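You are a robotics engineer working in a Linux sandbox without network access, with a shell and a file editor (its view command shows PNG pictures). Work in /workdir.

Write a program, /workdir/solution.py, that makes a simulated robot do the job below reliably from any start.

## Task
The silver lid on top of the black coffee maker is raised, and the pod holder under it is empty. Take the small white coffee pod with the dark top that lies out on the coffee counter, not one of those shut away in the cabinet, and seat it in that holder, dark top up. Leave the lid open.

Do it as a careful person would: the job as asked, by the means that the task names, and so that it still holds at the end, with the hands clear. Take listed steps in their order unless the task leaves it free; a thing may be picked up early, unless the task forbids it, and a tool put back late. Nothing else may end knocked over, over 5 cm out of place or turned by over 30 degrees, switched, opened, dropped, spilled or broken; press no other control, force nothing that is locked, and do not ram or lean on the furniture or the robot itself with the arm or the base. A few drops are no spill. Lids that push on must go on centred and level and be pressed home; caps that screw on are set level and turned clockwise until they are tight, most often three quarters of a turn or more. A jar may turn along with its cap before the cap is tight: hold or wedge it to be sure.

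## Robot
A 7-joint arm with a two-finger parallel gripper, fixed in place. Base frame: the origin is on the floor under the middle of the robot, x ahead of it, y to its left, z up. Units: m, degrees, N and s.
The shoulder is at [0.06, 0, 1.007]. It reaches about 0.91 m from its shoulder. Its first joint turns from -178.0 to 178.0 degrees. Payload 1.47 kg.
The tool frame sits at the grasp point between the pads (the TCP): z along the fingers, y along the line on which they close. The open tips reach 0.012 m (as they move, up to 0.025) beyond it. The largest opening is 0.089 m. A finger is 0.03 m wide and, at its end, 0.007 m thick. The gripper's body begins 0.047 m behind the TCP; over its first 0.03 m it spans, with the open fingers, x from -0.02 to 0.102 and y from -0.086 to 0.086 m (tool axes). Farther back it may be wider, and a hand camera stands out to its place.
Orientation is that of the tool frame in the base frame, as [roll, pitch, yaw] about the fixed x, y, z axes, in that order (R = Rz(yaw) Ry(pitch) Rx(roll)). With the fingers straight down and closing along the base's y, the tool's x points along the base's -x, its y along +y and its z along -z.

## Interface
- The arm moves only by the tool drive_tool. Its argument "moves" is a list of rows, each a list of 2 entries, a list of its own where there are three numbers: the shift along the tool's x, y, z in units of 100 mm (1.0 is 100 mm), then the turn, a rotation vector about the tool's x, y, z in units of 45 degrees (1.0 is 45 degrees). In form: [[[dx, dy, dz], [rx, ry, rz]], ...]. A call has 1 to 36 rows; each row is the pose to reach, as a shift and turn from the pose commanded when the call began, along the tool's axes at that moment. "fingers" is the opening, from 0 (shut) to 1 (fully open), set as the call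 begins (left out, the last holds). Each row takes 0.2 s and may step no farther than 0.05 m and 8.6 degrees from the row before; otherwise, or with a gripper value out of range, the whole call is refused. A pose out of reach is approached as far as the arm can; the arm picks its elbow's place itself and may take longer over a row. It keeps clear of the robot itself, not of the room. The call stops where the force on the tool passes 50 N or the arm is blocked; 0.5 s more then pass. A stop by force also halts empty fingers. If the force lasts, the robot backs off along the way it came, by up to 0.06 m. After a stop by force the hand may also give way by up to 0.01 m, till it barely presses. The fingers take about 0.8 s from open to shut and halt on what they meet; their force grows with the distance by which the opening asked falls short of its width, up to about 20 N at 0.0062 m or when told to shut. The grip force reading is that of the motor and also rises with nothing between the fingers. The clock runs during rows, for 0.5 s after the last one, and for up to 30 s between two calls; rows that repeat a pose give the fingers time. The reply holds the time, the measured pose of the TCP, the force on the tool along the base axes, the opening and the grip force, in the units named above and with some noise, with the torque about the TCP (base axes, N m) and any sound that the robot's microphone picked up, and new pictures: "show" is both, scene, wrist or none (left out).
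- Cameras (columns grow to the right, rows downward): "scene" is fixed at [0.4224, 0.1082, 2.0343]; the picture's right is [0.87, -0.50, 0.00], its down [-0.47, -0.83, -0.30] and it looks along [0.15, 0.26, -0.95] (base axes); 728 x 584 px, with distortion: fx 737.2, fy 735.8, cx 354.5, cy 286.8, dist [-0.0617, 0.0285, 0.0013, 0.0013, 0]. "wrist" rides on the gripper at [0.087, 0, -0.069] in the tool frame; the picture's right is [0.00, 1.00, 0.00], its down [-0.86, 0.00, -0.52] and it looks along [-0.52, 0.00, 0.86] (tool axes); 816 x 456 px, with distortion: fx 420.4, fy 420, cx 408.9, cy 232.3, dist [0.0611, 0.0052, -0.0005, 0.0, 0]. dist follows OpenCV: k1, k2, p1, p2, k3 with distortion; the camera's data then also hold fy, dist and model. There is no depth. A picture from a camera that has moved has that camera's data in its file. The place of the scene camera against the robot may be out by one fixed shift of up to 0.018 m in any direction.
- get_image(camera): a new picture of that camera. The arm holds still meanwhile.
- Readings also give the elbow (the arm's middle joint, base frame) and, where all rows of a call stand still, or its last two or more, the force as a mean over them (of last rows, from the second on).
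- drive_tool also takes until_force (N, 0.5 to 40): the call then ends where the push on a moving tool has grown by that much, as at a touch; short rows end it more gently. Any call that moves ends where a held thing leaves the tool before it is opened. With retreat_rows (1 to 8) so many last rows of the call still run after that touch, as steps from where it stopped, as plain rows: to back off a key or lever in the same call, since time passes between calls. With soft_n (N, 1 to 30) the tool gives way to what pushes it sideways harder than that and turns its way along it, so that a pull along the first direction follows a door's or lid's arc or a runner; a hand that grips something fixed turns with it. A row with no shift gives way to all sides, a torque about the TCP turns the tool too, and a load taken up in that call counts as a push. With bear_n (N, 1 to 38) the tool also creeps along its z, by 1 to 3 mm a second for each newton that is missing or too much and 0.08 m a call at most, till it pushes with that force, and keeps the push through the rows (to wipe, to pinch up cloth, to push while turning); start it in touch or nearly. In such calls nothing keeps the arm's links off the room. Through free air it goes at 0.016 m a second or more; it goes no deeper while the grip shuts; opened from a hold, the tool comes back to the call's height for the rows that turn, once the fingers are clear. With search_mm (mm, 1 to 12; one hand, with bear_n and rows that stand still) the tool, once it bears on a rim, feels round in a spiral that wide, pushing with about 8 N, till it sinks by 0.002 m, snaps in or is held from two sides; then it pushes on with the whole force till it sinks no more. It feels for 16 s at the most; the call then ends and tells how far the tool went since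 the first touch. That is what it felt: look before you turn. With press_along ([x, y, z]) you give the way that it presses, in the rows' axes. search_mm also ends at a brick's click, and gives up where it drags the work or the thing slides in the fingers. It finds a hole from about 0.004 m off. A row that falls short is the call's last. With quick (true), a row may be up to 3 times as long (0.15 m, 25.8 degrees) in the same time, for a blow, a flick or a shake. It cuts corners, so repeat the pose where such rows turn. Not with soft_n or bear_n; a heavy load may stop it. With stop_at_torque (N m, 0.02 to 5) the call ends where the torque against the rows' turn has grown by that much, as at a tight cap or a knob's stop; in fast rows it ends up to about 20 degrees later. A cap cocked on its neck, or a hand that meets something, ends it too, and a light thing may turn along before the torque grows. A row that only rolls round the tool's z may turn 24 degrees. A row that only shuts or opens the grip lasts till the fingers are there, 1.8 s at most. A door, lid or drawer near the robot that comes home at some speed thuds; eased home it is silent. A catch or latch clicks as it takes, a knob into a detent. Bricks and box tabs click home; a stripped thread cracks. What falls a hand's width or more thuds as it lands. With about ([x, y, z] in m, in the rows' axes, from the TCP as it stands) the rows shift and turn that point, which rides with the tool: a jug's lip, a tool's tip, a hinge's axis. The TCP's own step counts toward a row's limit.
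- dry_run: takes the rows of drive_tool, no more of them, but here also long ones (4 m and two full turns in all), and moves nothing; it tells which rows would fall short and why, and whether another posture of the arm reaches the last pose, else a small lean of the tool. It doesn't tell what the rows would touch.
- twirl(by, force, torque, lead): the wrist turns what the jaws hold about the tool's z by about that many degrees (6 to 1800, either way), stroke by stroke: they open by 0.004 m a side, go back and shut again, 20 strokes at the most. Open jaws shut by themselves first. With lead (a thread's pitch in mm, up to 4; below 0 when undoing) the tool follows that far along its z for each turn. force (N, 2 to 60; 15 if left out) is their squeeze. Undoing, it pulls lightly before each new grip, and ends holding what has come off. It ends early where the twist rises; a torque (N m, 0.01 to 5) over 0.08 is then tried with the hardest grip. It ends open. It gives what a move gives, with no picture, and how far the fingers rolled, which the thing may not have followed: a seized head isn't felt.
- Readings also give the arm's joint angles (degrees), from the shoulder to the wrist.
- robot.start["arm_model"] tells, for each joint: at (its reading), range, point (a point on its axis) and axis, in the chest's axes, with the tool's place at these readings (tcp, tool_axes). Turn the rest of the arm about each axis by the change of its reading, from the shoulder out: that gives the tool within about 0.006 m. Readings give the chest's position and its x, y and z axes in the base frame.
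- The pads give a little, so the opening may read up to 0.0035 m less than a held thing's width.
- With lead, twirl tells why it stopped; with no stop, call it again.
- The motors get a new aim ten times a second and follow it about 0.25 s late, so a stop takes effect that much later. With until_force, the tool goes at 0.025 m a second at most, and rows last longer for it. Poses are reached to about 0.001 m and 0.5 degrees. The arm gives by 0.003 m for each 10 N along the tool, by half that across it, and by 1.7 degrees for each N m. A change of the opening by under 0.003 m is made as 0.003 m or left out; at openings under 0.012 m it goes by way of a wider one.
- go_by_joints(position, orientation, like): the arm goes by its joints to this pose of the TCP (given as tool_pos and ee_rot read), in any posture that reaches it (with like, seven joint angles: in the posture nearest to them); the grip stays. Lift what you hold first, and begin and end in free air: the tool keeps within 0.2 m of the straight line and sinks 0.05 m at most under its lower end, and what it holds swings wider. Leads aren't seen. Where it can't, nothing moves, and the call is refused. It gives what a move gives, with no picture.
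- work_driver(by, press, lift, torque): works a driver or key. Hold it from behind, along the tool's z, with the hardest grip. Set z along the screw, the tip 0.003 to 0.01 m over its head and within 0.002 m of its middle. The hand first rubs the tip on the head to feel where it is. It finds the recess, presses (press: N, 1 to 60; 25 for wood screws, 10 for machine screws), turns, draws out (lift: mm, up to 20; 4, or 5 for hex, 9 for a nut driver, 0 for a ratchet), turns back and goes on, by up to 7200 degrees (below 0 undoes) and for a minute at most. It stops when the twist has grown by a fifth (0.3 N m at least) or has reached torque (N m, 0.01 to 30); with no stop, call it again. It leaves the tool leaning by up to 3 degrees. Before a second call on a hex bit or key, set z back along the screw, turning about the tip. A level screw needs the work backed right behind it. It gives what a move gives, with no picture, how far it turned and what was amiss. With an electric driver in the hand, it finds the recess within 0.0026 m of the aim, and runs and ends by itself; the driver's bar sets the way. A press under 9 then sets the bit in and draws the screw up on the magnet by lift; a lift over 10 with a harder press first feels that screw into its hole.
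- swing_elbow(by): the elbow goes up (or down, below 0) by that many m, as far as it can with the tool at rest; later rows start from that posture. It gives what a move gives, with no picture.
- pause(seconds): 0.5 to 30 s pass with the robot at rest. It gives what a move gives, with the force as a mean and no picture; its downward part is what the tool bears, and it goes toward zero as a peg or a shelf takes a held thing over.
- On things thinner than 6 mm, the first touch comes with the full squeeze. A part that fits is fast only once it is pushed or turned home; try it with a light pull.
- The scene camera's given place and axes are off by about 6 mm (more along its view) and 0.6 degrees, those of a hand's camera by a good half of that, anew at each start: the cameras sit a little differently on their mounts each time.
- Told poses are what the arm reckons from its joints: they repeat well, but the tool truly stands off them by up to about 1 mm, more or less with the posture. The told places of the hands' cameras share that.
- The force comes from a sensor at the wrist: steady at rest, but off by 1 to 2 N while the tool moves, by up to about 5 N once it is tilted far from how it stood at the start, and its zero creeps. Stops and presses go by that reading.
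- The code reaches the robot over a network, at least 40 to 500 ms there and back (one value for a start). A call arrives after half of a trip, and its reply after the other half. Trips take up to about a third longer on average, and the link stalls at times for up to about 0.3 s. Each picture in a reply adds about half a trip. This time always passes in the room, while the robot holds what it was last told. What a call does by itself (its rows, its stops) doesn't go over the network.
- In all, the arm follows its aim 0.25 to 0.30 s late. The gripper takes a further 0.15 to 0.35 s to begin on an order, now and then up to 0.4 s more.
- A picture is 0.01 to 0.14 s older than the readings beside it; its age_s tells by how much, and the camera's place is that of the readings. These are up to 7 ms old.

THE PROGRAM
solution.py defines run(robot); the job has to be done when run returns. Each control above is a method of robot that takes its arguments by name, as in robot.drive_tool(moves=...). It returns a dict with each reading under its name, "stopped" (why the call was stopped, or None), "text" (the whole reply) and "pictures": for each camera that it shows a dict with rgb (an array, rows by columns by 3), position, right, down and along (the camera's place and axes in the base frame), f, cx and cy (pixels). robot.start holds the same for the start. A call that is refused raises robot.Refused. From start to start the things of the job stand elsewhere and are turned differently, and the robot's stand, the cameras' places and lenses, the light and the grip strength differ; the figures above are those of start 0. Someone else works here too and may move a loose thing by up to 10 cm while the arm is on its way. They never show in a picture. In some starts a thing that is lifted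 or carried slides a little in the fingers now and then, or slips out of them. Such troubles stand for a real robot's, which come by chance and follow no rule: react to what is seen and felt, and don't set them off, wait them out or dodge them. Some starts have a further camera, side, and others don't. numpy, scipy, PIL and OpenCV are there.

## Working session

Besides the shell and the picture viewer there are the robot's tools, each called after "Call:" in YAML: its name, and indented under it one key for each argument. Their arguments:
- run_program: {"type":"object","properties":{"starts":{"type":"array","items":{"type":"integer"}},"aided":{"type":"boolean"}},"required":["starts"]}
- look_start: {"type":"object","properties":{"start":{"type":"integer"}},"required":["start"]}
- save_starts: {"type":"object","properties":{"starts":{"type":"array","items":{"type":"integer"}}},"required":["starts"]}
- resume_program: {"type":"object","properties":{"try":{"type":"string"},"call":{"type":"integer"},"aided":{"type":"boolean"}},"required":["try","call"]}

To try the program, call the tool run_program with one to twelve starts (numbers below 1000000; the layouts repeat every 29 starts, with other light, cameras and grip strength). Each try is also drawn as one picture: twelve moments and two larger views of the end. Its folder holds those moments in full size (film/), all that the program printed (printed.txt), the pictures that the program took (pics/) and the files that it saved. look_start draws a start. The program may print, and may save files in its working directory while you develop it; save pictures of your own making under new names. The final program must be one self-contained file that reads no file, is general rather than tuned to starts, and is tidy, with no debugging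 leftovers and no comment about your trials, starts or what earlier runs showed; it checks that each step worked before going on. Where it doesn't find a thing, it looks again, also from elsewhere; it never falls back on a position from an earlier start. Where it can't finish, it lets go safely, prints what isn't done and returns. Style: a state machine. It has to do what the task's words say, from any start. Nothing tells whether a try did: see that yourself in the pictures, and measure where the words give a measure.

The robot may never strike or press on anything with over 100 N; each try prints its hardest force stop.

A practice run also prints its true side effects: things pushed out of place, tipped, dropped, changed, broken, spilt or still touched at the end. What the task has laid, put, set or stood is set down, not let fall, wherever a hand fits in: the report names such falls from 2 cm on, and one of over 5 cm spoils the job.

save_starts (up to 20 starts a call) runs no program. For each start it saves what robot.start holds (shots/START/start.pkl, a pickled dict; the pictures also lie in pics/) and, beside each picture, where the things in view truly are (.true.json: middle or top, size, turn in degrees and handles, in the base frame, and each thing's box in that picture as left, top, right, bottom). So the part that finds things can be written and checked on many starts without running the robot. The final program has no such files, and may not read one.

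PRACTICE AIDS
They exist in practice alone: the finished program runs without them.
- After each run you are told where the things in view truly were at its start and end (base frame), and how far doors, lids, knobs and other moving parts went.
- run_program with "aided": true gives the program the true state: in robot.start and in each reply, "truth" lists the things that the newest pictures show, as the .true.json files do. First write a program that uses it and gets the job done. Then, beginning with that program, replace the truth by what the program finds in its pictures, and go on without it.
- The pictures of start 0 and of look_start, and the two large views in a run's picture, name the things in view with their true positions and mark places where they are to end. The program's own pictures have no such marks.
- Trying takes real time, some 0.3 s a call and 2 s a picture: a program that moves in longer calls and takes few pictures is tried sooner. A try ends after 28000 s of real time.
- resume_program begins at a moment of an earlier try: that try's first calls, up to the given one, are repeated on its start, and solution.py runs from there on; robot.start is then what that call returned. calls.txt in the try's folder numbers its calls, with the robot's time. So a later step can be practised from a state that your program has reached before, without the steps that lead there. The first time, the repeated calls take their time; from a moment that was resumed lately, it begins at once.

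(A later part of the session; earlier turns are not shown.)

```bash
cd /workdir; sed -n 830,1223p solution.py
```

```text
        self.note(self.robot.drive_tool(moves=still, fingers=min(gap / FULL_GAP, 1.0)), self.rot)

    def take_posture(self, joints):
        """Go over to the posture nearest to this one that has the tool where it is; only in free air."""
        with contextlib.suppress(self.robot.Refused):
            place = {"position": self.reading["tool_pos"], "orientation": self.reading["ee_rot"]}
            self.note(self.robot.go_by_joints(**place, like=np.degrees(joints).tolist()), self.rot)

    def plan(self, *waypoints):
        return self.arm.plan(self.joints, self.line(waypoints, 0.05))

    def prepare(self, *waypoints):
        """Swing the elbow, in short stages, to suit the way ahead; tells whether the arm can go that way."""
        swing = self.plan(*waypoints)
        for joints in (swing or [])[::-3][::-1]:
            self.take_posture(joints)
        return swing is not None

    def picture(self, camera="wrist"):
        return self.robot.get_image(camera=camera)["pictures"][camera]


class State(enum.Enum):
    FIND_COUNTER = enum.auto()
    TURN_HAND = enum.auto()
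    FIND_HOLDER = enum.auto()
    FIND_POD = enum.auto()
    APPROACH = enum.auto()
    GRIP = enum.auto()
    SET_DOWN = enum.auto()
    CARRY = enum.auto()
    INSERT = enum.auto()
    VERIFY = enum.auto()
    PUT_BACK = enum.auto()
    BACK_OFF = enum.auto()
    GIVE_UP = enum.auto()
    DONE = enum.auto()


# Places of the hand in the machine's frame.
HOME = (-0.04, -0.33, 1.30)
BEFORE_HOLDER = (-0.01, -0.18, 1.30)
NEAR_HOLDER = (0.0, -0.07, 1.29)
HOLDER_VIEWS = ((0.0, -0.19, 1.33), (0.03, -0.15, 1.34), (-0.03, -0.22, 1.36))
SEATED_VIEWS = ((0.0, -0.06, 1.31), (0.02, -0.09, 1.31), (0.0, -0.04, 1.33))
POD_VIEWS = (((0.11, -0.40, 1.14), 45, 33, WORKTOPS),  # with heading, tilt and the surfaces to search
             ((0.05, -0.23, 1.11), 0, 18, WORKTOPS),
             ((0.10, -0.28, 1.18), 75, 45, WORKTOPS),
             ((-0.06, -0.33, 1.20), 0, 45, WORKTOPS),
             ((0.05, -0.33, 1.22), -20, 50, WORKTOPS),
             ((0.0, -0.11, 1.34), 0, 22, (DECK,)))
LOOKOUTS = ((0.0, 0.0, 0.12), (-0.04, 0.10, 0.15), (-0.04, -0.10, 0.15))  # shifts from where the hand starts

LOOK_TILT = np.radians(22)
MIN_TILT = np.radians(16)  # of the hand on the counter
MAX_LEAN = np.radians(20)  # of a pod that is to go into the holder
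HOVER = 0.027  # height of the last stop over the holder
SEATED_Z = 1.233  # of the seated pod's top
TOUCH = 3.0  # N
MAX_VISITS = 20


class Job:
    """The state machine; the method named after a state carries it out and returns the next state."""

    def __init__(self, robot):
        self.robot, self.hand = robot, Hand(robot)
        self.shoulder = self.hand.arm.shoulder
        self.finger_shots = [(robot.start["pictures"]["wrist"], robot.start)]
        self.shift = np.zeros(3)
        self.visits = collections.Counter()
        self.tried = []
        self.frame = self.holder_picture = self.holder_tilt = None
        self.clutter = self.grasp = self.target = self.way_on = self.stance = self.held = None
        self.trouble = "it could not be stood up for a grip that suits the holder"

    def run(self):
        state = State.FIND_COUNTER
        while state is not State.DONE:
            self.visits[state] += 1
            if self.visits[state] > MAX_VISITS and state is not State.BACK_OFF:
                state = State.GIVE_UP
            try:
                state = getattr(self, state.name.lower())()
            except self.robot.Refused as refusal:
                self.trouble = f"a call was refused ({refusal})"
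                state = State.DONE if state is State.GIVE_UP else State.GIVE_UP

    def fail(self, trouble, state):
        self.trouble = trouble
        return state

    def turn_of(self, state, options):
        """Another of the options at each visit of a state."""
        return options[(self.visits[state] - 1) % len(options)]

    def pose(self, place, heading=0.0, tilt=LOOK_TILT):
        return self.frame.to_base(place), hand_rotation(self.frame.inward + heading, tilt)

    def look(self, calibrate=False):
        """A new wrist view; with the fingers fully open over the counter it also calibrates the camera."""
        picture = self.hand.picture()
        if calibrate:
            self.finger_shots = self.finger_shots[-3:] + [(picture, self.hand.reading)]
            shift, quality = calibrate_wrist(self.finger_shots)
            if quality > 0.25:
                self.shift = shift
        return View(picture, self.shift)

    def fit_holder(self, picture, span):
        """Centre the frame on the holder, if the picture shows it."""
        frame, quality = fit_holder(View(picture, self.shift), self.frame, span)
        if quality > 0.7:
            self.frame = Frame(*frame.origin[:2], self.frame.yaw + wrap(frame.yaw - self.frame.yaw) / 3)
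        return quality > 0.7

    def box_round(self, point, radius):
        x, y, _ = self.frame.from_base(point)
        return x - radius, x + radius, y - radius, y + radius

    def top_near(self, view, point, radius):
        """Centre and axis of the pod's top about a point, or None."""
        spot, score = spot_top(view, self.frame, self.box_round(point, radius), point[2])
        top = fit_top(view, spot) if score > 0.2 else None
        return top if top and np.linalg.norm(top[0] - point) < radius + 0.012 else None

    def pod_on(self, view, surfaces):
        """The pod on one of the surfaces, or None."""
        for find, least in ((find_standing, 0.6), (find_toppled, 0.85)):
            pod, score = max((find(view, self.frame, surface) for surface in surfaces), key=lambda found: found[1])
            if score > least:
                return pod
        return None

    def pod_again(self, view, pod, leeway):
        """The pod as it is seen now, if it has stayed where it was."""
        if pod.upright:
            seen, score = find_standing(view, self.frame, Surface(self.box_round(pod.centre, leeway), pod.ground))
        else:
            seen, score = Matcher(view).fit([*pod.centre[:2], pod.heading], pod.ground, pod.on_side, leeway)
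        stayed = score > (0.2 if pod.upright else 0.6) and np.linalg.norm(seen.centre - pod.centre) < leeway
        return seen if stayed else None

    def holding(self):
        return bool(self.grasp) and self.hand.gap > self.grasp.gap + 0.002 and self.hand.reading["grasp_force"] > 3

    def pod_in_hand(self):
        """Centre and axis of the held pod's top in tool axes, or None."""
        hand = self.hand
        top = self.top_near(self.look(), hand.pos + hand.rot @ self.held[0], 0.01)
        return top and (hand.rot.T @ (top[0] - hand.pos), hand.rot.T @ top[1])

    def seat(self, tilt):
        """Roughly where the hand is when it seats the pod, and a little beyond."""
        rot = hand_rotation(self.frame.inward, tilt)
        return self.frame.to_base([0, 0.012, DECK_Z + GRIP_DEPTH]) - rot @ grip_point(tilt), rot

    def find_counter(self):
        """Find the counter in the fixed cameras; failing that, move the hand aside and look with its camera too."""
        pictures = self.robot.start["pictures"]
        if self.visits[State.FIND_COUNTER] == 1:
            views = [View(picture) for camera, picture in pictures.items() if camera != "wrist"]
        else:
            pos, rot = tool_pose(self.robot.start)
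            self.hand.move((pos + self.turn_of(State.FIND_COUNTER, LOOKOUTS), rot))
            views = [View(self.hand.picture(camera)) for camera in pictures]
        self.frame = self.hand.arm.frame = find_counter(views)
        return State.TURN_HAND if self.frame else self.fail("the coffee counter was not found", State.FIND_COUNTER)

    def turn_hand(self):
        """Stretch up, which draws the elbow in, and roll the hand so that its camera is on top at the machine."""
        hand, home = self.hand, self.frame.to_base(HOME)
        outward, heading = bearing(self.shoulder, home), np.arctan2(hand.rot[1, 0], hand.rot[0, 0])
        roll = (outward - heading) % (2 * np.pi) - 2 * np.pi * (hand.joints[6] < 0)
        high = self.shoulder + 0.33 * level(outward / 3) + 0.31 * UP
        stages = [(high, hand_rotation(heading + share * roll, np.pi / 2)) for share in np.linspace(0, 1, 4)]
        rolled = hand.move(*stages, fingers=1.0)
        pose = home, hand_rotation(outward, np.radians(50))
        hand.prepare(pose, self.pose(BEFORE_HOLDER), self.pose(NEAR_HOLDER))
        if not (rolled and hand.move(pose)):
            return self.fail("the hand could not be turned to the machine", State.GIVE_UP)
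        frame, quality = fit_counter(self.look(calibrate=True), self.frame)
        if quality > 0.45:
            self.frame = frame
        return State.FIND_HOLDER

    def find_holder(self):
        hand = self.hand
        hand.move(self.pose(self.turn_of(State.FIND_HOLDER, HOLDER_VIEWS)))
        if not self.fit_holder(hand.picture(), 0.036):
            return self.fail("the pod holder was not found", State.FIND_HOLDER)
        hand.move(self.pose(NEAR_HOLDER))
        self.holder_picture = hand.picture()
        if not self.fit_holder(self.holder_picture, 0.006):
            return self.fail("the pod holder was not found from near by", State.FIND_HOLDER)
        self.holder_tilt = self.steepest_tilt()
        hand.move(self.pose(BEFORE_HOLDER))
        return State.FIND_POD if self.holder_tilt else self.fail("the pod holder is out of reach", State.GIVE_UP)

    def steepest_tilt(self):
        """The steepest tilt of the hand at which the arm reaches the holder with some length to spare."""
        for tilt in np.radians([34, 31, 28, 25, 22, 19, 16, 13]):
            seat, rot = self.seat(tilt)
            if self.hand.reaches((seat + HOVER * UP, rot), (seat, rot)):
                return tilt
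        return None

    def straighten_wrist(self):
        """Turn the forearm over, well away from all things, so that the wrist is no longer bent backwards."""
        hand, outward = self.hand, bearing(self.shoulder, self.frame.to_base(HOME))
        home = self.pose(HOME, outward - self.frame.inward, np.radians(10))
        if hand.prepare(home) and hand.move(home) and hand.joints[5] < 0:
            hand.take_posture([outward, *np.radians([-25, 0, 120, 0, 15, 0])])

    def find_pod(self):
        """Look from one place after another till the pod is seen and the hand has a way to it."""
        views, pod = [], None
        if self.hand.joints[5] < 0:
            self.straighten_wrist()
        for place, heading, tilt, surfaces in POD_VIEWS:
            pose = self.pose(place, *np.radians([heading, tilt]))
            if not self.hand.prepare(pose):
                continue
            self.hand.move(pose, fingers=1.0)
            views.append(self.look(calibrate=not views))
            pod = pod or self.pod_on(views[-1], surfaces)
            if pod:
                self.clutter = Clutter(views, self.frame, pod)
                if self.choose_grasp(pod):
                    return State.APPROACH
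        return self.fail("the hand has no way to the pod" if pod else "the pod was not found", State.GIVE_UP)

    def plans(self, pod):
        """Grasps that suit the holder, then grasps with a stance in which to set the pod down better."""
        if pod.upright:
            tilts = np.arange(max(self.holder_tilt, MIN_TILT), MIN_TILT - 0.001, -np.radians(3))
            rated = rated_grasps(pod, tilts, self.clutter, self.shoulder)
            yield from ranked((merit + 0.015 * grasp.tilt, (grasp, None)) for merit, grasp in rated)
        yield from rank_regrasps(pod, self.clutter, self.shoulder)

    def ways_on(self, grasp, target):
        """Ways, the lowest first, that take the lifted pod before the holder or over where it is to be set down."""
        lifted = grasp.pose(LOW)
        if target:
            leave, enter, end = grasp.exit(self.shoulder), target.entry(self.shoulder), target.pose(LOW)
            turns = [(lifted[0], rot) for _, rot in leave[1:] + enter[:-1]]
            return self.clutter.clear_ways(lifted, turns + [end], leave + enter + [end])
        end = self.pose(BEFORE_HOLDER, tilt=grasp.tilt)
        under = np.array([*end[0][:2], lifted[0][2]]), grasp.rot
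        return self.clutter.clear_ways(lifted, [under, end], [end], [grasp.pose(HIGH), end])

    def choose_grasp(self, pod):
        """Take the first plan that has not been tried in vain and that the arm can go; tells whether there is one."""
        hand, barred = self.hand, list(self.tried)
        for grasp, target in self.plans(pod):
            if any(stance.like(other) for stance in (grasp, target or grasp) for other in barred):
                continue
            way_in = grasp.entry(self.shoulder) + [grasp.pose(), grasp.pose(LOW)]
            at_holder = self.pose(NEAR_HOLDER, tilt=grasp.tilt)
            way_out = [target.pose(), *target.exit(self.shoulder)] if target else [at_holder]
            for way_on in self.ways_on(grasp, target):
                if hand.prepare(*way_in, *way_on, *way_out) and hand.reaches(*way_in, *way_on, way_out[0]):
                    self.grasp, self.stance, self.target, self.way_on = grasp, grasp, target, way_on
                    return True
            barred.append(target if target and hand.plan(*way_in) is not None and hand.reaches(*way_in) else grasp)
        return False

    def approach(self):
        """Come down on the pod in stages, looking at each whether it is still there."""
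        hand = self.hand
        for height, leeway, options in ((HIGH, 0.012, {}),
                                        (LOW, 0.006, {"step": 0.02, "fingers": APPROACH_GAP / FULL_GAP}),
                                        (0.0, 0.005, {"step": 0.005, "until_force": TOUCH})):
            way = self.grasp.entry(self.shoulder) if height == HIGH else [self.grasp.pose(height)]
            if not hand.move(*way, **options):
                self.tried.append(self.grasp)
                return self.fail("the hand did not get to the pod", State.BACK_OFF)
            if self.grasp.pod.upright or height > 0:
                pod = self.pod_again(self.look(calibrate=height == HIGH), self.grasp.pod, leeway)
                if not pod:
                    self.tried.append(self.grasp)
                    return self.fail("the pod was no longer seen in its place", State.BACK_OFF)
                self.grasp = self.stance = self.grasp.on(pod)
        return State.GRIP

    def grip(self):
        hand, grasp = self.hand, self.grasp
        hand.move(grasp.pose(), until_force=TOUCH)
        hand.set_gap(grasp.gap)
        if not self.holding():
            self.tried.append(grasp)
            return self.fail("the fingers missed the pod", State.BACK_OFF)
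        hand.move(grasp.pose(LOW), step=0.015)
        if not self.holding():
            return self.fail("the pod slipped out of the fingers", State.BACK_OFF)
        return State.SET_DOWN if self.target else State.CARRY

    def set_down(self):
        """Turn the pod and set it down in the open, to take it anew."""
        if not self.hand.move(*self.way_on, step=0.02):
            self.tried += [self.target] * self.holding()
            return self.fail("the pod could not be turned", State.PUT_BACK if self.holding() else State.BACK_OFF)
        self.stance = self.target
        if self.target.tilt == self.grasp.tilt:
            self.tried.append(self.target)
        return State.PUT_BACK

    def carry(self):
        """Bring the pod up before the machine, where the counter is all round under it."""
        hand, grasp = self.hand, self.grasp
        self.held = grip_point(grasp.tilt), grasp.rot.T @ UP
        arrived = hand.move(*self.way_on)
        if arrived:
            hand.prepare(self.seat(grasp.tilt))
        if not self.holding():
            return self.fail("the pod slipped out of the fingers", State.BACK_OFF)
        held = arrived and self.pod_in_hand()
        if not held:
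            return self.fail("the pod could not be carried to the holder", State.PUT_BACK)
        self.held = held
        self.fit_holder(self.holder_picture, 0.006)
        return State.INSERT

    def insert(self):
        """Lower the pod into the holder till the fingertips are on the deck, and only then let go."""
        hand, back = self.hand, -level(self.frame.inward)
        centre, axis = self.held
        tilt = np.clip(np.arctan2(-axis[2], axis[0]), np.radians(12), self.holder_tilt)
        rot = hand_rotation(self.frame.inward, tilt)
        if (rot @ axis)[2] < np.cos(MAX_LEAN):
            return self.fail("the pod has turned in the fingers", State.PUT_BACK)
        hover = self.frame.to_base([0, 0, DECK_Z + GRIP_DEPTH + HOVER]) - rot @ centre
        arrived = hand.move((hover + 0.008 * UP + 0.04 * back, rot), (hover, rot), step=0.02)
        held = arrived and self.pod_in_hand()
        if held and (rot @ held[1])[2] > np.cos(MAX_LEAN):
            hover[:2] = (self.frame.origin - rot @ held[0])[:2]
            seat = np.array([*hover[:2], DECK_Z + tip_drop(rot) + 0.001])
            if hand.move((hover, rot)):
                hand.move((seat, rot), step=0.003, until_force=TOUCH)
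            if self.holding() and np.linalg.norm(hand.pos - seat) < 0.003:
                hand.set_gap(RELEASE_GAP)
                hand.move((seat + HOVER * UP, rot), step=0.01)
                return State.VERIFY
        above = np.array([*hand.pos[:2], hover[2] + 0.02])
        hand.move((above, hand.rot), (above + 0.12 * back, hand.rot), step=0.015)
        if not self.holding():
            return self.fail("the pod slipped out of the fingers", State.VERIFY)
        self.holder_picture = None
        return self.fail("the pod did not go into the holder", State.PUT_BACK)

    def verify(self):
        """See that the pod's top lies level in the middle of the holder, and take the hand clear."""
        hand, seated = self.hand, False
        for place in SEATED_VIEWS:
            hand.move(self.pose(place))
            top = self.top_near(self.look(), self.frame.to_base([0, 0, SEATED_Z]), 0.006)
            seated = bool(top) and top[1][2] > np.cos(np.radians(6)) and abs(top[0][2] - SEATED_Z) < 0.008
            if seated:
                break
        hand.move(self.pose(BEFORE_HOLDER))
        if not seated:
            return self.fail("the pod is not seen to sit level in the holder", State.FIND_POD)
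        print("The pod is seated in the holder, dark top up.")
        return State.DONE

    def put_back(self):
        """Lower the pod onto the counter."""
        hand, stance = self.hand, self.stance
        ways = self.clutter.clear_ways((hand.pos, hand.rot), [stance.pose(LOW)], [stance.pose(HIGH), stance.pose(LOW)])
        hand.move(*ways[0], step=0.025)
        hand.move(stance.pose(), step=0.004, until_force=TOUCH)
        return State.BACK_OFF

    def back_off(self):
        """Open the fingers and take the hand up out of the way."""
        hand = self.hand
        hand.set_gap(APPROACH_GAP)
        top = self.stance.pose(HIGH)[0]
        way = top - self.stance.pos
        if hand.pos[2] < top[2]:
            hand.move((hand.pos + way * (top[2] - hand.pos[2]) / way[2], hand.rot), step=0.02)
        hand.move(*[(hand.pos, rot) for _, rot in self.stance.exit(self.shoulder)[1:]])
        return State.FIND_POD if self.holder_picture else State.FIND_HOLDER

    def give_up(self):
        print(f"Not done: the pod is not seated in the holder, because {self.trouble}.")
        if self.holding():
            self.put_back()
            self.back_off()
        return State.DONE


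def run(robot):
    Job(robot).run()
```

Call:
run_program:
  starts: [319,320,321,322,323,324,325]
  aided: false

```text
start 319: the program ran to its end; ended at 67 s after 37 calls; force stops 0; side effects: none; picture: runs/030_start319/film.png
truly, at the start (base frame, m): coffee pod middle [0.472, 0.158, 0.926], turned -158.0 degrees; pod holder top [0.652, 0.365, 1.2], turned -45.0 degrees; toothpick jar middle [0.311, 0.269, 0.953], turned -45.0 degrees; oven light switch middle [0.436, -0.021, 0.828], slid to -0.0 (shut 0.0, open 0.014); front left burner knob middle [0.486, -0.073, 0.838], turned to 0.0 degrees (shut 0.0, open 200.0); front left burner grate middle [0.656, -0.006, 0.932], turned -45.0 degrees
truly, at the end (base frame, m): coffee pod middle [0.651, 0.363, 1.216], turned 164.0 degrees; pod holder top [0.652, 0.365, 1.2], turned -45.0 degrees; coffee stop key middle [0.496, 0.411, 1.239], slid to -0.0 (shut 0.0, open 0.003); cup key middle [0.475, 0.432, 1.239], slid to -0.0 (shut 0.0, open 0.003); pot key middle [0.454, 0.454, 1.239], slid to -0.0 (shut 0.0, open 0.003); pod lid middle [0.691, 0.412, 1.323], turned to 85.0 degrees (shut 0.0, open 85.0); filter drawer middle [0.531, 0.457, 1.177], slid to 0.0 (shut 0.0, open 0.125); coffee maker middle [0.636, 0.46, 1.086], turned -45.0 degrees; coffee carafe middle [0.538, 0.462, 1.011], turned 55.0 degrees; water tank middle [0.77, 0.431, 1.102], turned -45.0 degrees; toothpick jar middle [0.311, 0.269, 0.953], turned -45.0 degrees; house rules magnet middle [0.183, 0.453, 1.455], turned 45.0 degrees; mug middle [0.341, 0.447, 0.961], turned -70.0 degrees; coffee measure middle [0.499, 0.654, 1.136], turned -45.0 degrees
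truly, parts that move: oven light switch slides from 0 (shut) to 14 (open) mm: -0 at the start, -0 to -0 on the way, -0 at the end; front left burner knob turns from 0 (shut) to 200 (open) degrees: 0 at the start, 0 to 0 on the way, 0 at the end; coffee stop key slides from 0 (shut) to 3 (open) mm: -0 at the start, -0 to -0 on the way, -0 at the end; cup key slides from 0 (shut) to 3 (open) mm: -0 at the start, -0 to -0 on the way, -0 at the end; pot key slides from 0 (shut) to 3 (open) mm: -0 at the start, -0 to -0 on the way, -0 at the end; filter drawer slides from 0 (shut) to 125 (open) mm: 0 at the start, 0 to 0 on the way, 0 at the end; pod lid turns from 0 (shut) to 85 (open) degrees: 85 at the start, 85 to 85 on the way, 85 at the end; oven timer dial turns from 0 (shut) to 270 (open) degrees: 0 at the start, 0 to 0 on the way, 0 at the end
The pod is seated in the holder, dark top up.

start 320: the program ran to its end; ended at 61 s after 38 calls; force stops 0; side effects: none; picture: runs/030_start320/film.png
truly, at the start (base frame, m): coffee pod middle [0.17, 0.562, 0.926], turned -39.0 degrees; pod holder top [0.253, 0.819, 1.2], turned 0.0 degrees
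truly, at the end (base frame, m): coffee pod middle [0.253, 0.818, 1.216], turned -48.0 degrees; pod holder top [0.253, 0.819, 1.2], turned 0.0 degrees; coffee stop key middle [0.11, 0.742, 1.239], slid to -0.0 (shut 0.0, open 0.003); cup key middle [0.08, 0.742, 1.239], slid to -0.0 (shut 0.0, open 0.003); pot key middle [0.05, 0.742, 1.239], slid to -0.0 (shut 0.0, open 0.003); pod lid middle [0.247, 0.88, 1.323], turned to 85.0 degrees (shut 0.0, open 85.0); filter drawer middle [0.102, 0.798, 1.177], slid to 0.0 (shut 0.0, open 0.125); coffee maker middle [0.174, 0.875, 1.086], turned 0.0 degrees; coffee carafe middle [0.104, 0.807, 1.011], turned 100.0 degrees; water tank middle [0.29, 0.949, 1.102], turned 0.0 degrees; toothpick jar middle [0.08, 0.51, 0.953], turned 0.0 degrees; house rules magnet middle [-0.141, 0.55, 1.455], turned 90.0 degrees; mug middle [-0.025, 0.657, 0.961], turned -25.0 degrees; coffee measure middle [-0.06, 0.915, 1.136], turned 0.0 degrees
truly, parts that move: coffee stop key slides from 0 (shut) to 3 (open) mm: -0 at the start, -0 to -0 on the way, -0 at the end; cup key slides from 0 (shut) to 3 (open) mm: -0 at the start, -0 to -0 on the way, -0 at the end; pot key slides from 0 (shut) to 3 (open) mm: -0 at the start, -0 to -0 on the way, -0 at the end; filter drawer slides from 0 (shut) to 125 (open) mm: 0 at the start, 0 to 0 on the way, 0 at the end; pod lid turns from 0 (shut) to 85 (open) degrees: 85 at the start, 85 to 85 on the way, 85 at the end; oven timer dial turns from 0 (shut) to 270 (open) degrees: 0 at the start, 0 to 0 on the way, 0 at the end; oven light switch slides from 0 (shut) to 14 (open) mm: -0 at the start, -0 to -0 on the way, -0 at the end; front left burner knob turns from 0 (shut) to 200 (open) degrees: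 0 at the start, 0 to 0 on the way, 0 at the end
The pod is seated in the holder, dark top up.

start 321: the program ran to its end; ended at 57 s after 34 calls; force stops 0; side effects: none; picture: runs/030_start321/film.png
truly, at the start (base frame, m): coffee pod middle [0.474, 0.257, 0.926], turned -113.0 degrees; pod holder top [0.723, 0.365, 1.2], turned -45.0 degrees; toothpick jar middle [0.382, 0.269, 0.953], turned -45.0 degrees; oven light switch middle [0.507, -0.021, 0.828], slid to -0.0 (shut 0.0, open 0.014)
truly, at the end (base frame, m): coffee pod middle [0.721, 0.363, 1.216], turned -161.0 degrees; pod holder top [0.723, 0.365, 1.2], turned -45.0 degrees; coffee stop key middle [0.567, 0.411, 1.239], slid to -0.0 (shut 0.0, open 0.003); cup key middle [0.546, 0.432, 1.239], slid to -0.0 (shut 0.0, open 0.003); pot key middle [0.524, 0.454, 1.239], slid to -0.0 (shut 0.0, open 0.003); pod lid middle [0.761, 0.412, 1.323], turned to 85.0 degrees (shut 0.0, open 85.0); filter drawer middle [0.601, 0.457, 1.177], slid to 0.0 (shut 0.0, open 0.125); coffee maker middle [0.706, 0.46, 1.086], turned -45.0 degrees; coffee carafe middle [0.609, 0.462, 1.011], turned 55.0 degrees; water tank middle [0.841, 0.431, 1.102], turned -45.0 degrees; toothpick jar middle [0.382, 0.269, 0.953], turned -45.0 degrees; house rules magnet middle [0.254, 0.453, 1.455], turned 45.0 degrees; mug middle [0.412, 0.447, 0.961], turned -70.0 degrees; coffee measure middle [0.569, 0.654, 1.136], turned -45.0 degrees
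truly, parts that move: oven light switch slides from 0 (shut) to 14 (open) mm: -0 at the start, -0 to -0 on the way, -0 at the end; coffee stop key slides from 0 (shut) to 3 (open) mm: -0 at the start, -0 to -0 on the way, -0 at the end; cup key slides from 0 (shut) to 3 (open) mm: -0 at the start, -0 to -0 on the way, -0 at the end; pot key slides from 0 (shut) to 3 (open) mm: -0 at the start, -0 to -0 on the way, -0 at the end; filter drawer slides from 0 (shut) to 125 (open) mm: 0 at the start, 0 to 0 on the way, 0 at the end; pod lid turns from 0 (shut) to 85 (open) degrees: 85 at the start, 85 to 85 on the way, 85 at the end; oven timer dial turns from 0 (shut) to 270 (open) degrees: 0 at the start, 0 to 0 on the way, 0 at the end
The pod is seated in the holder, dark top up.

start 322: the program ran to its end; ended at 51 s after 34 calls; force stops 0; side effects: none; picture: runs/030_start322/film.png
truly, at the start (base frame, m): coffee pod middle [0.427, 0.163, 0.926], turned 43.0 degrees; pod holder top [0.687, 0.4, 1.2], turned -45.0 degrees; toothpick jar middle [0.346, 0.304, 0.953], turned -45.0 degrees; oven light switch middle [0.471, 0.014, 0.828], slid to -0.0 (shut 0.0, open 0.014); front left burner knob middle [0.521, -0.038, 0.838], turned to 0.0 degrees (shut 0.0, open 200.0)
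truly, at the end (base frame, m): coffee pod middle [0.69, 0.399, 1.216], turned 22.0 degrees; pod holder top [0.687, 0.4, 1.2], turned -45.0 degrees; coffee stop key middle [0.531, 0.447, 1.239], slid to -0.0 (shut 0.0, open 0.003); cup key middle [0.51, 0.468, 1.239], slid to -0.0 (shut 0.0, open 0.003); pot key middle [0.489, 0.489, 1.239], slid to -0.0 (shut 0.0, open 0.003); pod lid middle [0.726, 0.447, 1.323], turned to 85.0 degrees (shut 0.0, open 85.0); filter drawer middle [0.566, 0.492, 1.177], slid to 0.0 (shut 0.0, open 0.125); coffee maker middle [0.671, 0.496, 1.086], turned -45.0 degrees; coffee carafe middle [0.574, 0.497, 1.011], turned 55.0 degrees; water tank middle [0.805, 0.466, 1.102], turned -45.0 degrees; toothpick jar middle [0.346, 0.304, 0.953], turned -45.0 degrees; house rules magnet middle [0.219, 0.488, 1.455], turned 45.0 degrees; mug middle [0.376, 0.482, 0.961], turned -70.0 degrees; coffee measure middle [0.534, 0.689, 1.136], turned -45.0 degrees
truly, parts that move: oven light switch slides from 0 (shut) to 14 (open) mm: -0 at the start, -0 to -0 on the way, -0 at the end; front left burner knob turns from 0 (shut) to 200 (open) degrees: 0 at the start, 0 to 0 on the way, 0 at the end; coffee stop key slides from 0 (shut) to 3 (open) mm: -0 at the start, -0 to -0 on the way, -0 at the end; cup key slides from 0 (shut) to 3 (open) mm: -0 at the start, -0 to -0 on the way, -0 at the end; pot key slides from 0 (shut) to 3 (open) mm: -0 at the start, -0 to -0 on the way, -0 at the end; filter drawer slides from 0 (shut) to 125 (open) mm: 0 at the start, 0 to 0 on the way, 0 at the end; pod lid turns from 0 (shut) to 85 (open) degrees: 85 at the start, 85 to 85 on the way, 85 at the end; oven timer dial turns from 0 (shut) to 270 (open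) degrees: 0 at the start, 0 to 0 on the way, 0 at the end
The pod is seated in the holder, dark top up.

start 323: the program ran to its end; ended at 54 s after 39 calls; force stops 0; side effects: none; picture: runs/030_start323/film.png
truly, at the start (base frame, m): coffee pod middle [0.161, 0.627, 0.926], turned -11.0 degrees; pod holder top [0.203, 0.819, 1.2], turned 0.0 degrees
truly, at the end (base frame, m): coffee pod middle [0.204, 0.817, 1.216], turned -17.0 degrees; pod holder top [0.203, 0.819, 1.2], turned 0.0 degrees; coffee stop key middle [0.06, 0.742, 1.239], slid to -0.0 (shut 0.0, open 0.003); cup key middle [0.03, 0.742, 1.239], slid to -0.0 (shut 0.0, open 0.003); pot key middle [0.0, 0.742, 1.239], slid to -0.0 (shut 0.0, open 0.003); pod lid middle [0.197, 0.88, 1.323], turned to 85.0 degrees (shut 0.0, open 85.0); filter drawer middle [0.052, 0.798, 1.177], slid to 0.0 (shut 0.0, open 0.125); coffee maker middle [0.124, 0.875, 1.086], turned 0.0 degrees; coffee carafe middle [0.054, 0.807, 1.011], turned 100.0 degrees; water tank middle [0.24, 0.949, 1.102], turned 0.0 degrees; toothpick jar middle [0.03, 0.51, 0.953], turned 0.0 degrees; mug middle [-0.075, 0.657, 0.961], turned -25.0 degrees; coffee measure middle [-0.11, 0.915, 1.136], turned 0.0 degrees
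truly, parts that move: coffee stop key slides from 0 (shut) to 3 (open) mm: -0 at the start, -0 to -0 on the way, -0 at the end; cup key slides from 0 (shut) to 3 (open) mm: -0 at the start, -0 to -0 on the way, -0 at the end; pot key slides from 0 (shut) to 3 (open) mm: -0 at the start, -0 to -0 on the way, -0 at the end; filter drawer slides from 0 (shut) to 125 (open) mm: 0 at the start, 0 to 0 on the way, 0 at the end; pod lid turns from 0 (shut) to 85 (open) degrees: 85 at the start, 85 to 85 on the way, 85 at the end; oven timer dial turns from 0 (shut) to 270 (open) degrees: 0 at the start, 0 to 0 on the way, 0 at the end; oven light switch slides from 0 (shut) to 14 (open) mm: -0 at the start, -0 to -0 on the way, -0 at the end; front left burner knob turns from 0 (shut) to 200 (open) degrees: 0 at the start, 0 to 0 on the way, 0 at the end
The pod is seated in the holder, dark top up.

start 324: the program ran to its end; ended at 54 s after 36 calls; force stops 0; side effects: none; picture: runs/030_start324/film.png
truly, at the start (base frame, m): coffee pod middle [0.495, 0.173, 0.926], turned -108.0 degrees; pod holder top [0.758, 0.4, 1.2], turned -45.0 degrees; toothpick jar middle [0.417, 0.304, 0.953], turned -45.0 degrees
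truly, at the end (base frame, m): coffee pod middle [0.756, 0.401, 1.216], turned -127.0 degrees; pod holder top [0.758, 0.4, 1.2], turned -45.0 degrees; coffee stop key middle [0.602, 0.447, 1.239], slid to -0.0 (shut 0.0, open 0.003); cup key middle [0.581, 0.468, 1.239], slid to -0.0 (shut 0.0, open 0.003); pot key middle [0.56, 0.489, 1.239], slid to -0.0 (shut 0.0, open 0.003); pod lid middle [0.797, 0.447, 1.323], turned to 85.0 degrees (shut 0.0, open 85.0); filter drawer middle [0.637, 0.492, 1.177], slid to 0.0 (shut 0.0, open 0.125); coffee maker middle [0.742, 0.496, 1.086], turned -45.0 degrees; coffee carafe middle [0.644, 0.497, 1.011], turned 55.0 degrees; water tank middle [0.876, 0.466, 1.102], turned -45.0 degrees; toothpick jar middle [0.417, 0.304, 0.953], turned -45.0 degrees; house rules magnet middle [0.289, 0.488, 1.455], turned 45.0 degrees; mug middle [0.447, 0.482, 0.961], turned -70.0 degrees; coffee measure middle [0.605, 0.689, 1.136], turned -45.0 degrees
truly, parts that move: coffee stop key slides from 0 (shut) to 3 (open) mm: -0 at the start, -0 to -0 on the way, -0 at the end; cup key slides from 0 (shut) to 3 (open) mm: -0 at the start, -0 to -0 on the way, -0 at the end; pot key slides from 0 (shut) to 3 (open) mm: -0 at the start, -0 to -0 on the way, -0 at the end; filter drawer slides from 0 (shut) to 125 (open) mm: 0 at the start, 0 to 0 on the way, 0 at the end; pod lid turns from 0 (shut) to 85 (open) degrees: 85 at the start, 85 to 85 on the way, 85 at the end; oven timer dial turns from 0 (shut) to 270 (open) degrees: 0 at the start, 0 to 0 on the way, 0 at the end; oven light switch slides from 0 (shut) to 14 (open) mm: -0 at the start, -0 to -0 on the way, -0 at the end; front left burner knob turns from 0 (shut) to 200 (open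) degrees: 0 at the start, 0 to 0 on the way, 0 at the end
The pod is seated in the holder, dark top up.

start 325: the program ran to its end; ended at 85 s after 52 calls; force stops 0; side effects: none; picture: runs/030_start325/film.png
truly, at the start (base frame, m): coffee pod middle [0.291, 0.265, 0.927], turned 116.0 degrees; pod holder top [0.652, 0.436, 1.2], turned -45.0 degrees; front left burner grate middle [0.656, 0.065, 0.932], turned -45.0 degrees; front left burner knob middle [0.486, -0.002, 0.838], turned to 0.0 degrees (shut 0.0, open 200.0); oven light switch middle [0.436, 0.05, 0.828], slid to -0.0 (shut 0.0, open 0.014); toothpick jar middle [0.311, 0.339, 0.953], turned -45.0 degrees; back left burner knob middle [0.543, -0.06, 0.838], turned to 0.0 degrees (shut 0.0, open 200.0); coffee stop key middle [0.496, 0.482, 1.239], slid to -0.0 (shut 0.0, open 0.003)
truly, at the end (base frame, m): coffee pod middle [0.655, 0.435, 1.216], turned 116.0 degrees; pod holder top [0.652, 0.436, 1.2], turned -45.0 degrees; coffee stop key middle [0.496, 0.482, 1.239], slid to -0.0 (shut 0.0, open 0.003); cup key middle [0.475, 0.503, 1.239], slid to -0.0 (shut 0.0, open 0.003); pot key middle [0.454, 0.524, 1.239], slid to -0.0 (shut 0.0, open 0.003); pod lid middle [0.691, 0.483, 1.323], turned to 85.0 degrees (shut 0.0, open 85.0); filter drawer middle [0.531, 0.528, 1.177], slid to 0.0 (shut 0.0, open 0.125); coffee maker middle [0.636, 0.531, 1.086], turned -45.0 degrees; coffee carafe middle [0.538, 0.533, 1.011], turned 55.0 degrees; water tank middle [0.77, 0.501, 1.102], turned -45.0 degrees; toothpick jar middle [0.311, 0.339, 0.953], turned -45.0 degrees; house rules magnet middle [0.183, 0.524, 1.455], turned 45.0 degrees; mug middle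 [0.341, 0.518, 0.961], turned -70.0 degrees
truly, parts that move: front left burner knob turns from 0 (shut) to 200 (open) degrees: 0 at the start, 0 to 0 on the way, 0 at the end; oven light switch slides from 0 (shut) to 14 (open) mm: -0 at the start, -0 to -0 on the way, -0 at the end; back left burner knob turns from 0 (shut) to 200 (open) degrees: 0 at the start, 0 to 0 on the way, 0 at the end; coffee stop key slides from 0 (shut) to 3 (open) mm: -0 at the start, -0 to -0 on the way, -0 at the end; cup key slides from 0 (shut) to 3 (open) mm: -0 at the start, -0 to -0 on the way, -0 at the end; pot key slides from 0 (shut) to 3 (open) mm: -0 at the start, -0 to -0 on the way, -0 at the end; filter drawer slides from 0 (shut) to 125 (open) mm: 0 at the start, 0 to 0 on the way, 0 at the end; pod lid turns from 0 (shut) to 85 (open) degrees: 85 at the start, 85 to 85 on the way, 85 at the end
The pod is seated in the holder, dark top up.
```

```bash
cd /workdir; python3 - <<'E'
from PIL import Image, ImageDraw
import glob
runs=sorted(glob.glob('runs/029_start*'))
W,H=420,300
sheet=Image.new('RGB',(W*4,H*3))
for i,r in enumerate(runs):
    im=Image.open(r+'/film.png').convert('RGB')
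    c=im.crop((820,620,1130,842)).resize((W,H))
    ImageDraw.Draw(c).text((5,5),r[5:],fill=(255,255,255))
    sheet.paste(c,(W*(i%4),H*(i//4)))
sheet.save('/tmp/ends029.png')
E
```

```text
(no output)
```

View /tmp/ends029.png

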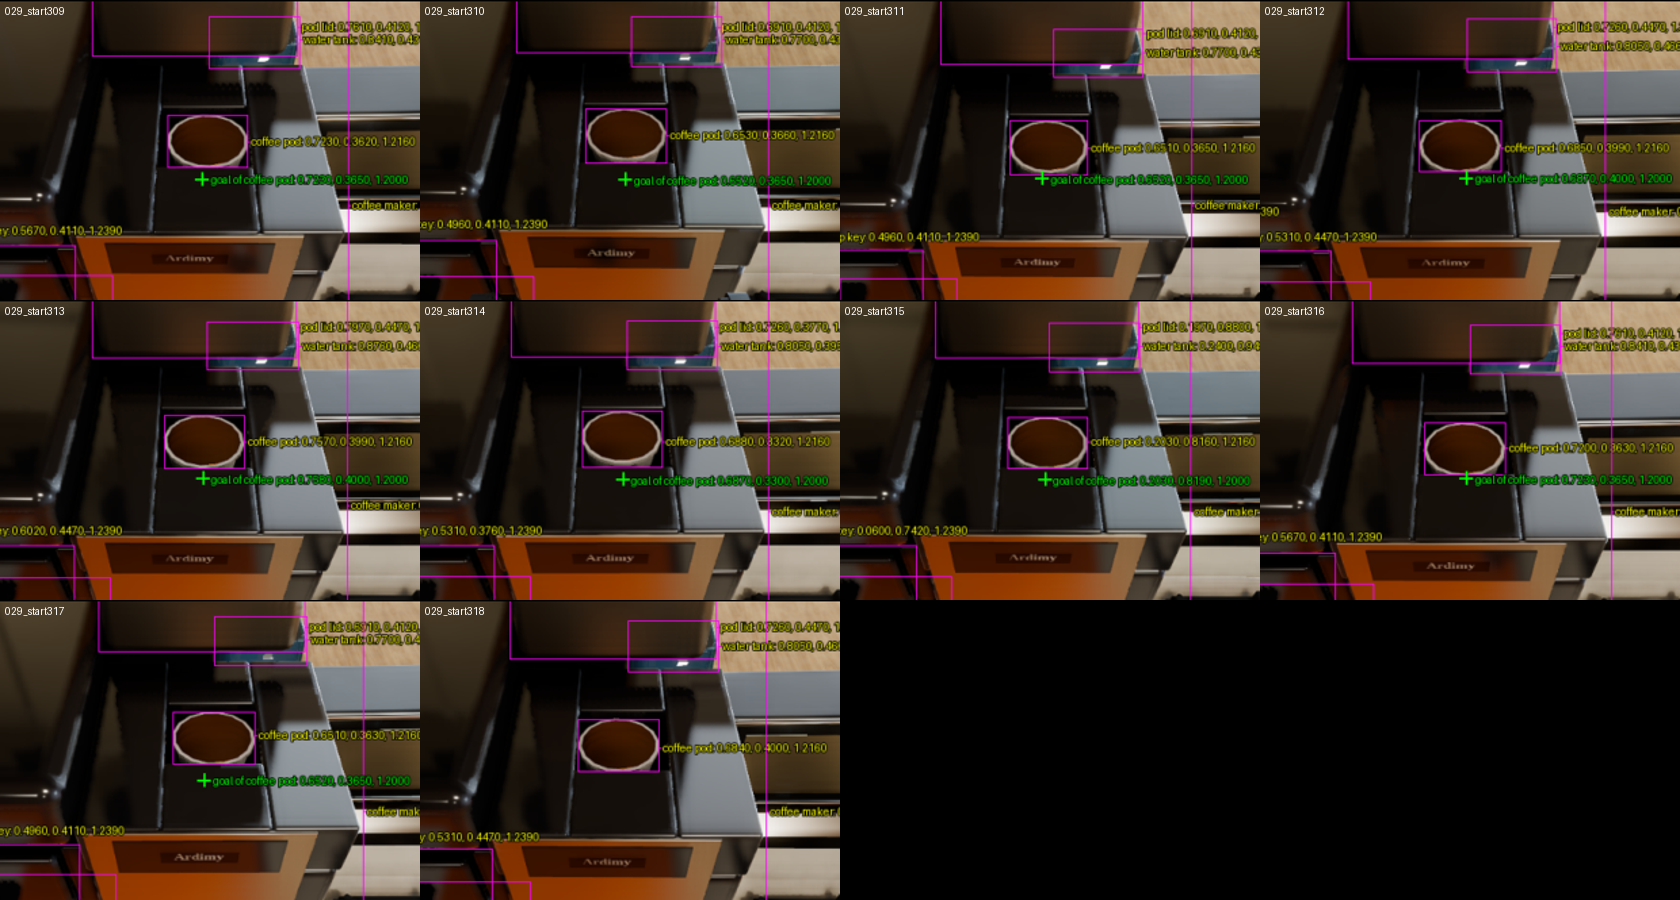

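```bash
cd /workdir; python3 - <<'E'
from PIL import Image, ImageDraw
import glob
runs=sorted(glob.glob('runs/030_start*'))
W,H=420,300
sheet=Image.new('RGB',(W*4,H*2))
for i,r in enumerate(runs):
    im=Image.open(r+'/film.png').convert('RGB')
    c=im.crop((820,620,1130,842)).resize((W,H))
    ImageDraw.Draw(c).text((5,5),r[5:],fill=(255,255,255))
    sheet.paste(c,(W*(i%4),H*(i//4)))
sheet.save('/tmp/ends030.png')
E
for r in runs/027_* runs/029_* runs/030_*; do echo "$r $(tail -1 $r/calls.txt) pics=$(grep -c get_image $r/calls.txt) drives=$(grep -c drive_tool $r/calls.txt) $(md5sum < $r/solution.py | cut -c1-8)"; done; md5sum solution.py; cat runs/030_start325/calls.txt | tr '\n' ';'
```

```text
runs/027_start297 71 118.7 s drive_tool pics=17 drives=42 13edc514
runs/027_start298 36 52.0 s drive_tool pics=10 drives=20 13edc514
runs/027_start299 37 53.8 s drive_tool pics=10 drives=21 13edc514
runs/027_start300 34 52.0 s drive_tool pics=10 drives=20 13edc514
runs/027_start301 35 57.5 s drive_tool pics=10 drives=20 13edc514
runs/027_start302 36 70.8 s drive_tool pics=10 drives=21 13edc514
runs/027_start303 36 62.3 s drive_tool pics=10 drives=20 13edc514
runs/027_start304 33 50.8 s drive_tool pics=10 drives=20 13edc514
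runs/027_start305 36 64.5 s drive_tool pics=10 drives=20 13edc514
runs/027_start306 35 63.0 s drive_tool pics=10 drives=20 13edc514
runs/027_start307 35 56.6 s drive_tool pics=10 drives=20 13edc514
runs/027_start308 36 56.3 s drive_tool pics=10 drives=21 13edc514
runs/029_start309 112 228.6 s drive_tool pics=23 drives=63 13edc514
runs/029_start310 35 54.3 s drive_tool pics=10 drives=20 13edc514
runs/029_start311 38 60.8 s drive_tool pics=10 drives=21 13edc514
runs/029_start312 36 50.9 s drive_tool pics=10 drives=20 13edc514
runs/029_start313 38 53.9 s drive_tool pics=10 drives=21 13edc514
runs/029_start314 36 58.7 s drive_tool pics=10 drives=20 13edc514
runs/029_start315 37 59.2 s drive_tool pics=10 drives=20 13edc514
runs/029_start316 103 174.2 s drive_tool pics=23 drives=61 13edc514
runs/029_start317 37 61.3 s drive_tool pics=10 drives=20 13edc514
runs/029_start318 35 58.2 s drive_tool pics=10 drives=21 13edc514
runs/030_start319 37 66.7 s drive_tool pics=10 drives=21 13edc514
runs/030_start320 38 60.7 s drive_tool pics=10 drives=20 13edc514
runs/030_start321 34 56.8 s drive_tool pics=10 drives=20 13edc514
runs/030_start322 34 51.0 s drive_tool pics=10 drives=20 13edc514
runs/030_start323 39 53.8 s drive_tool pics=10 drives=20 13edc514
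runs/030_start324 36 53.6 s drive_tool pics=10 drives=20 13edc514
runs/030_start325 52 85.3 s drive_tool pics=14 drives=30 13edc514
13edc514b2df07130bcc75cf21042d3b  solution.py
1 7.5 s drive_tool;2 9.4 s go_by_joints;3 11.6 s drive_tool;4 11.9 s get_image;5 14.0 s drive_tool;6 14.3 s get_image;7 16.2 s drive_tool;8 16.7 s get_image;9 17.1 s dry_run;10 18.8 s drive_tool;11 21.8 s drive_tool;12 22.0 s get_image;13 24.4 s go_by_joints;14 25.9 s go_by_joints;15 26.2 s dry_run;16 28.2 s drive_tool;17 28.4 s get_image;18 30.9 s drive_tool;19 31.2 s get_image;20 34.1 s drive_tool;21 34.4 s get_image;22 35.6 s drive_tool;23 38.0 s drive_tool;24 39.6 s drive_tool;25 42.0 s drive_tool;26 44.2 s drive_tool;27 45.9 s drive_tool;28 49.0 s drive_tool;29 49.2 s get_image;30 50.6 s dry_run;31 52.8 s drive_tool;32 53.1 s get_image;33 56.4 s drive_tool;34 56.6 s get_image;35 59.6 s drive_tool;36 59.9 s get_image;37 61.1 s drive_tool;38 63.0 s drive_tool;39 64.6 s drive_tool;40 68.0 s drive_tool;41 69.2 s go_by_joints;42 70.8 s go_by_joints;43 71.0 s get_image;44 74.0 s drive_tool;45 74.3 s get_image;46 75.5 s drive_tool;47 78.2 s drive_tool;48 80.2 s drive_tool;49 81.6 s drive_tool;50 83.1 s drive_tool;51 83.4 s get_image;52 85.3 s drive_tool;
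```

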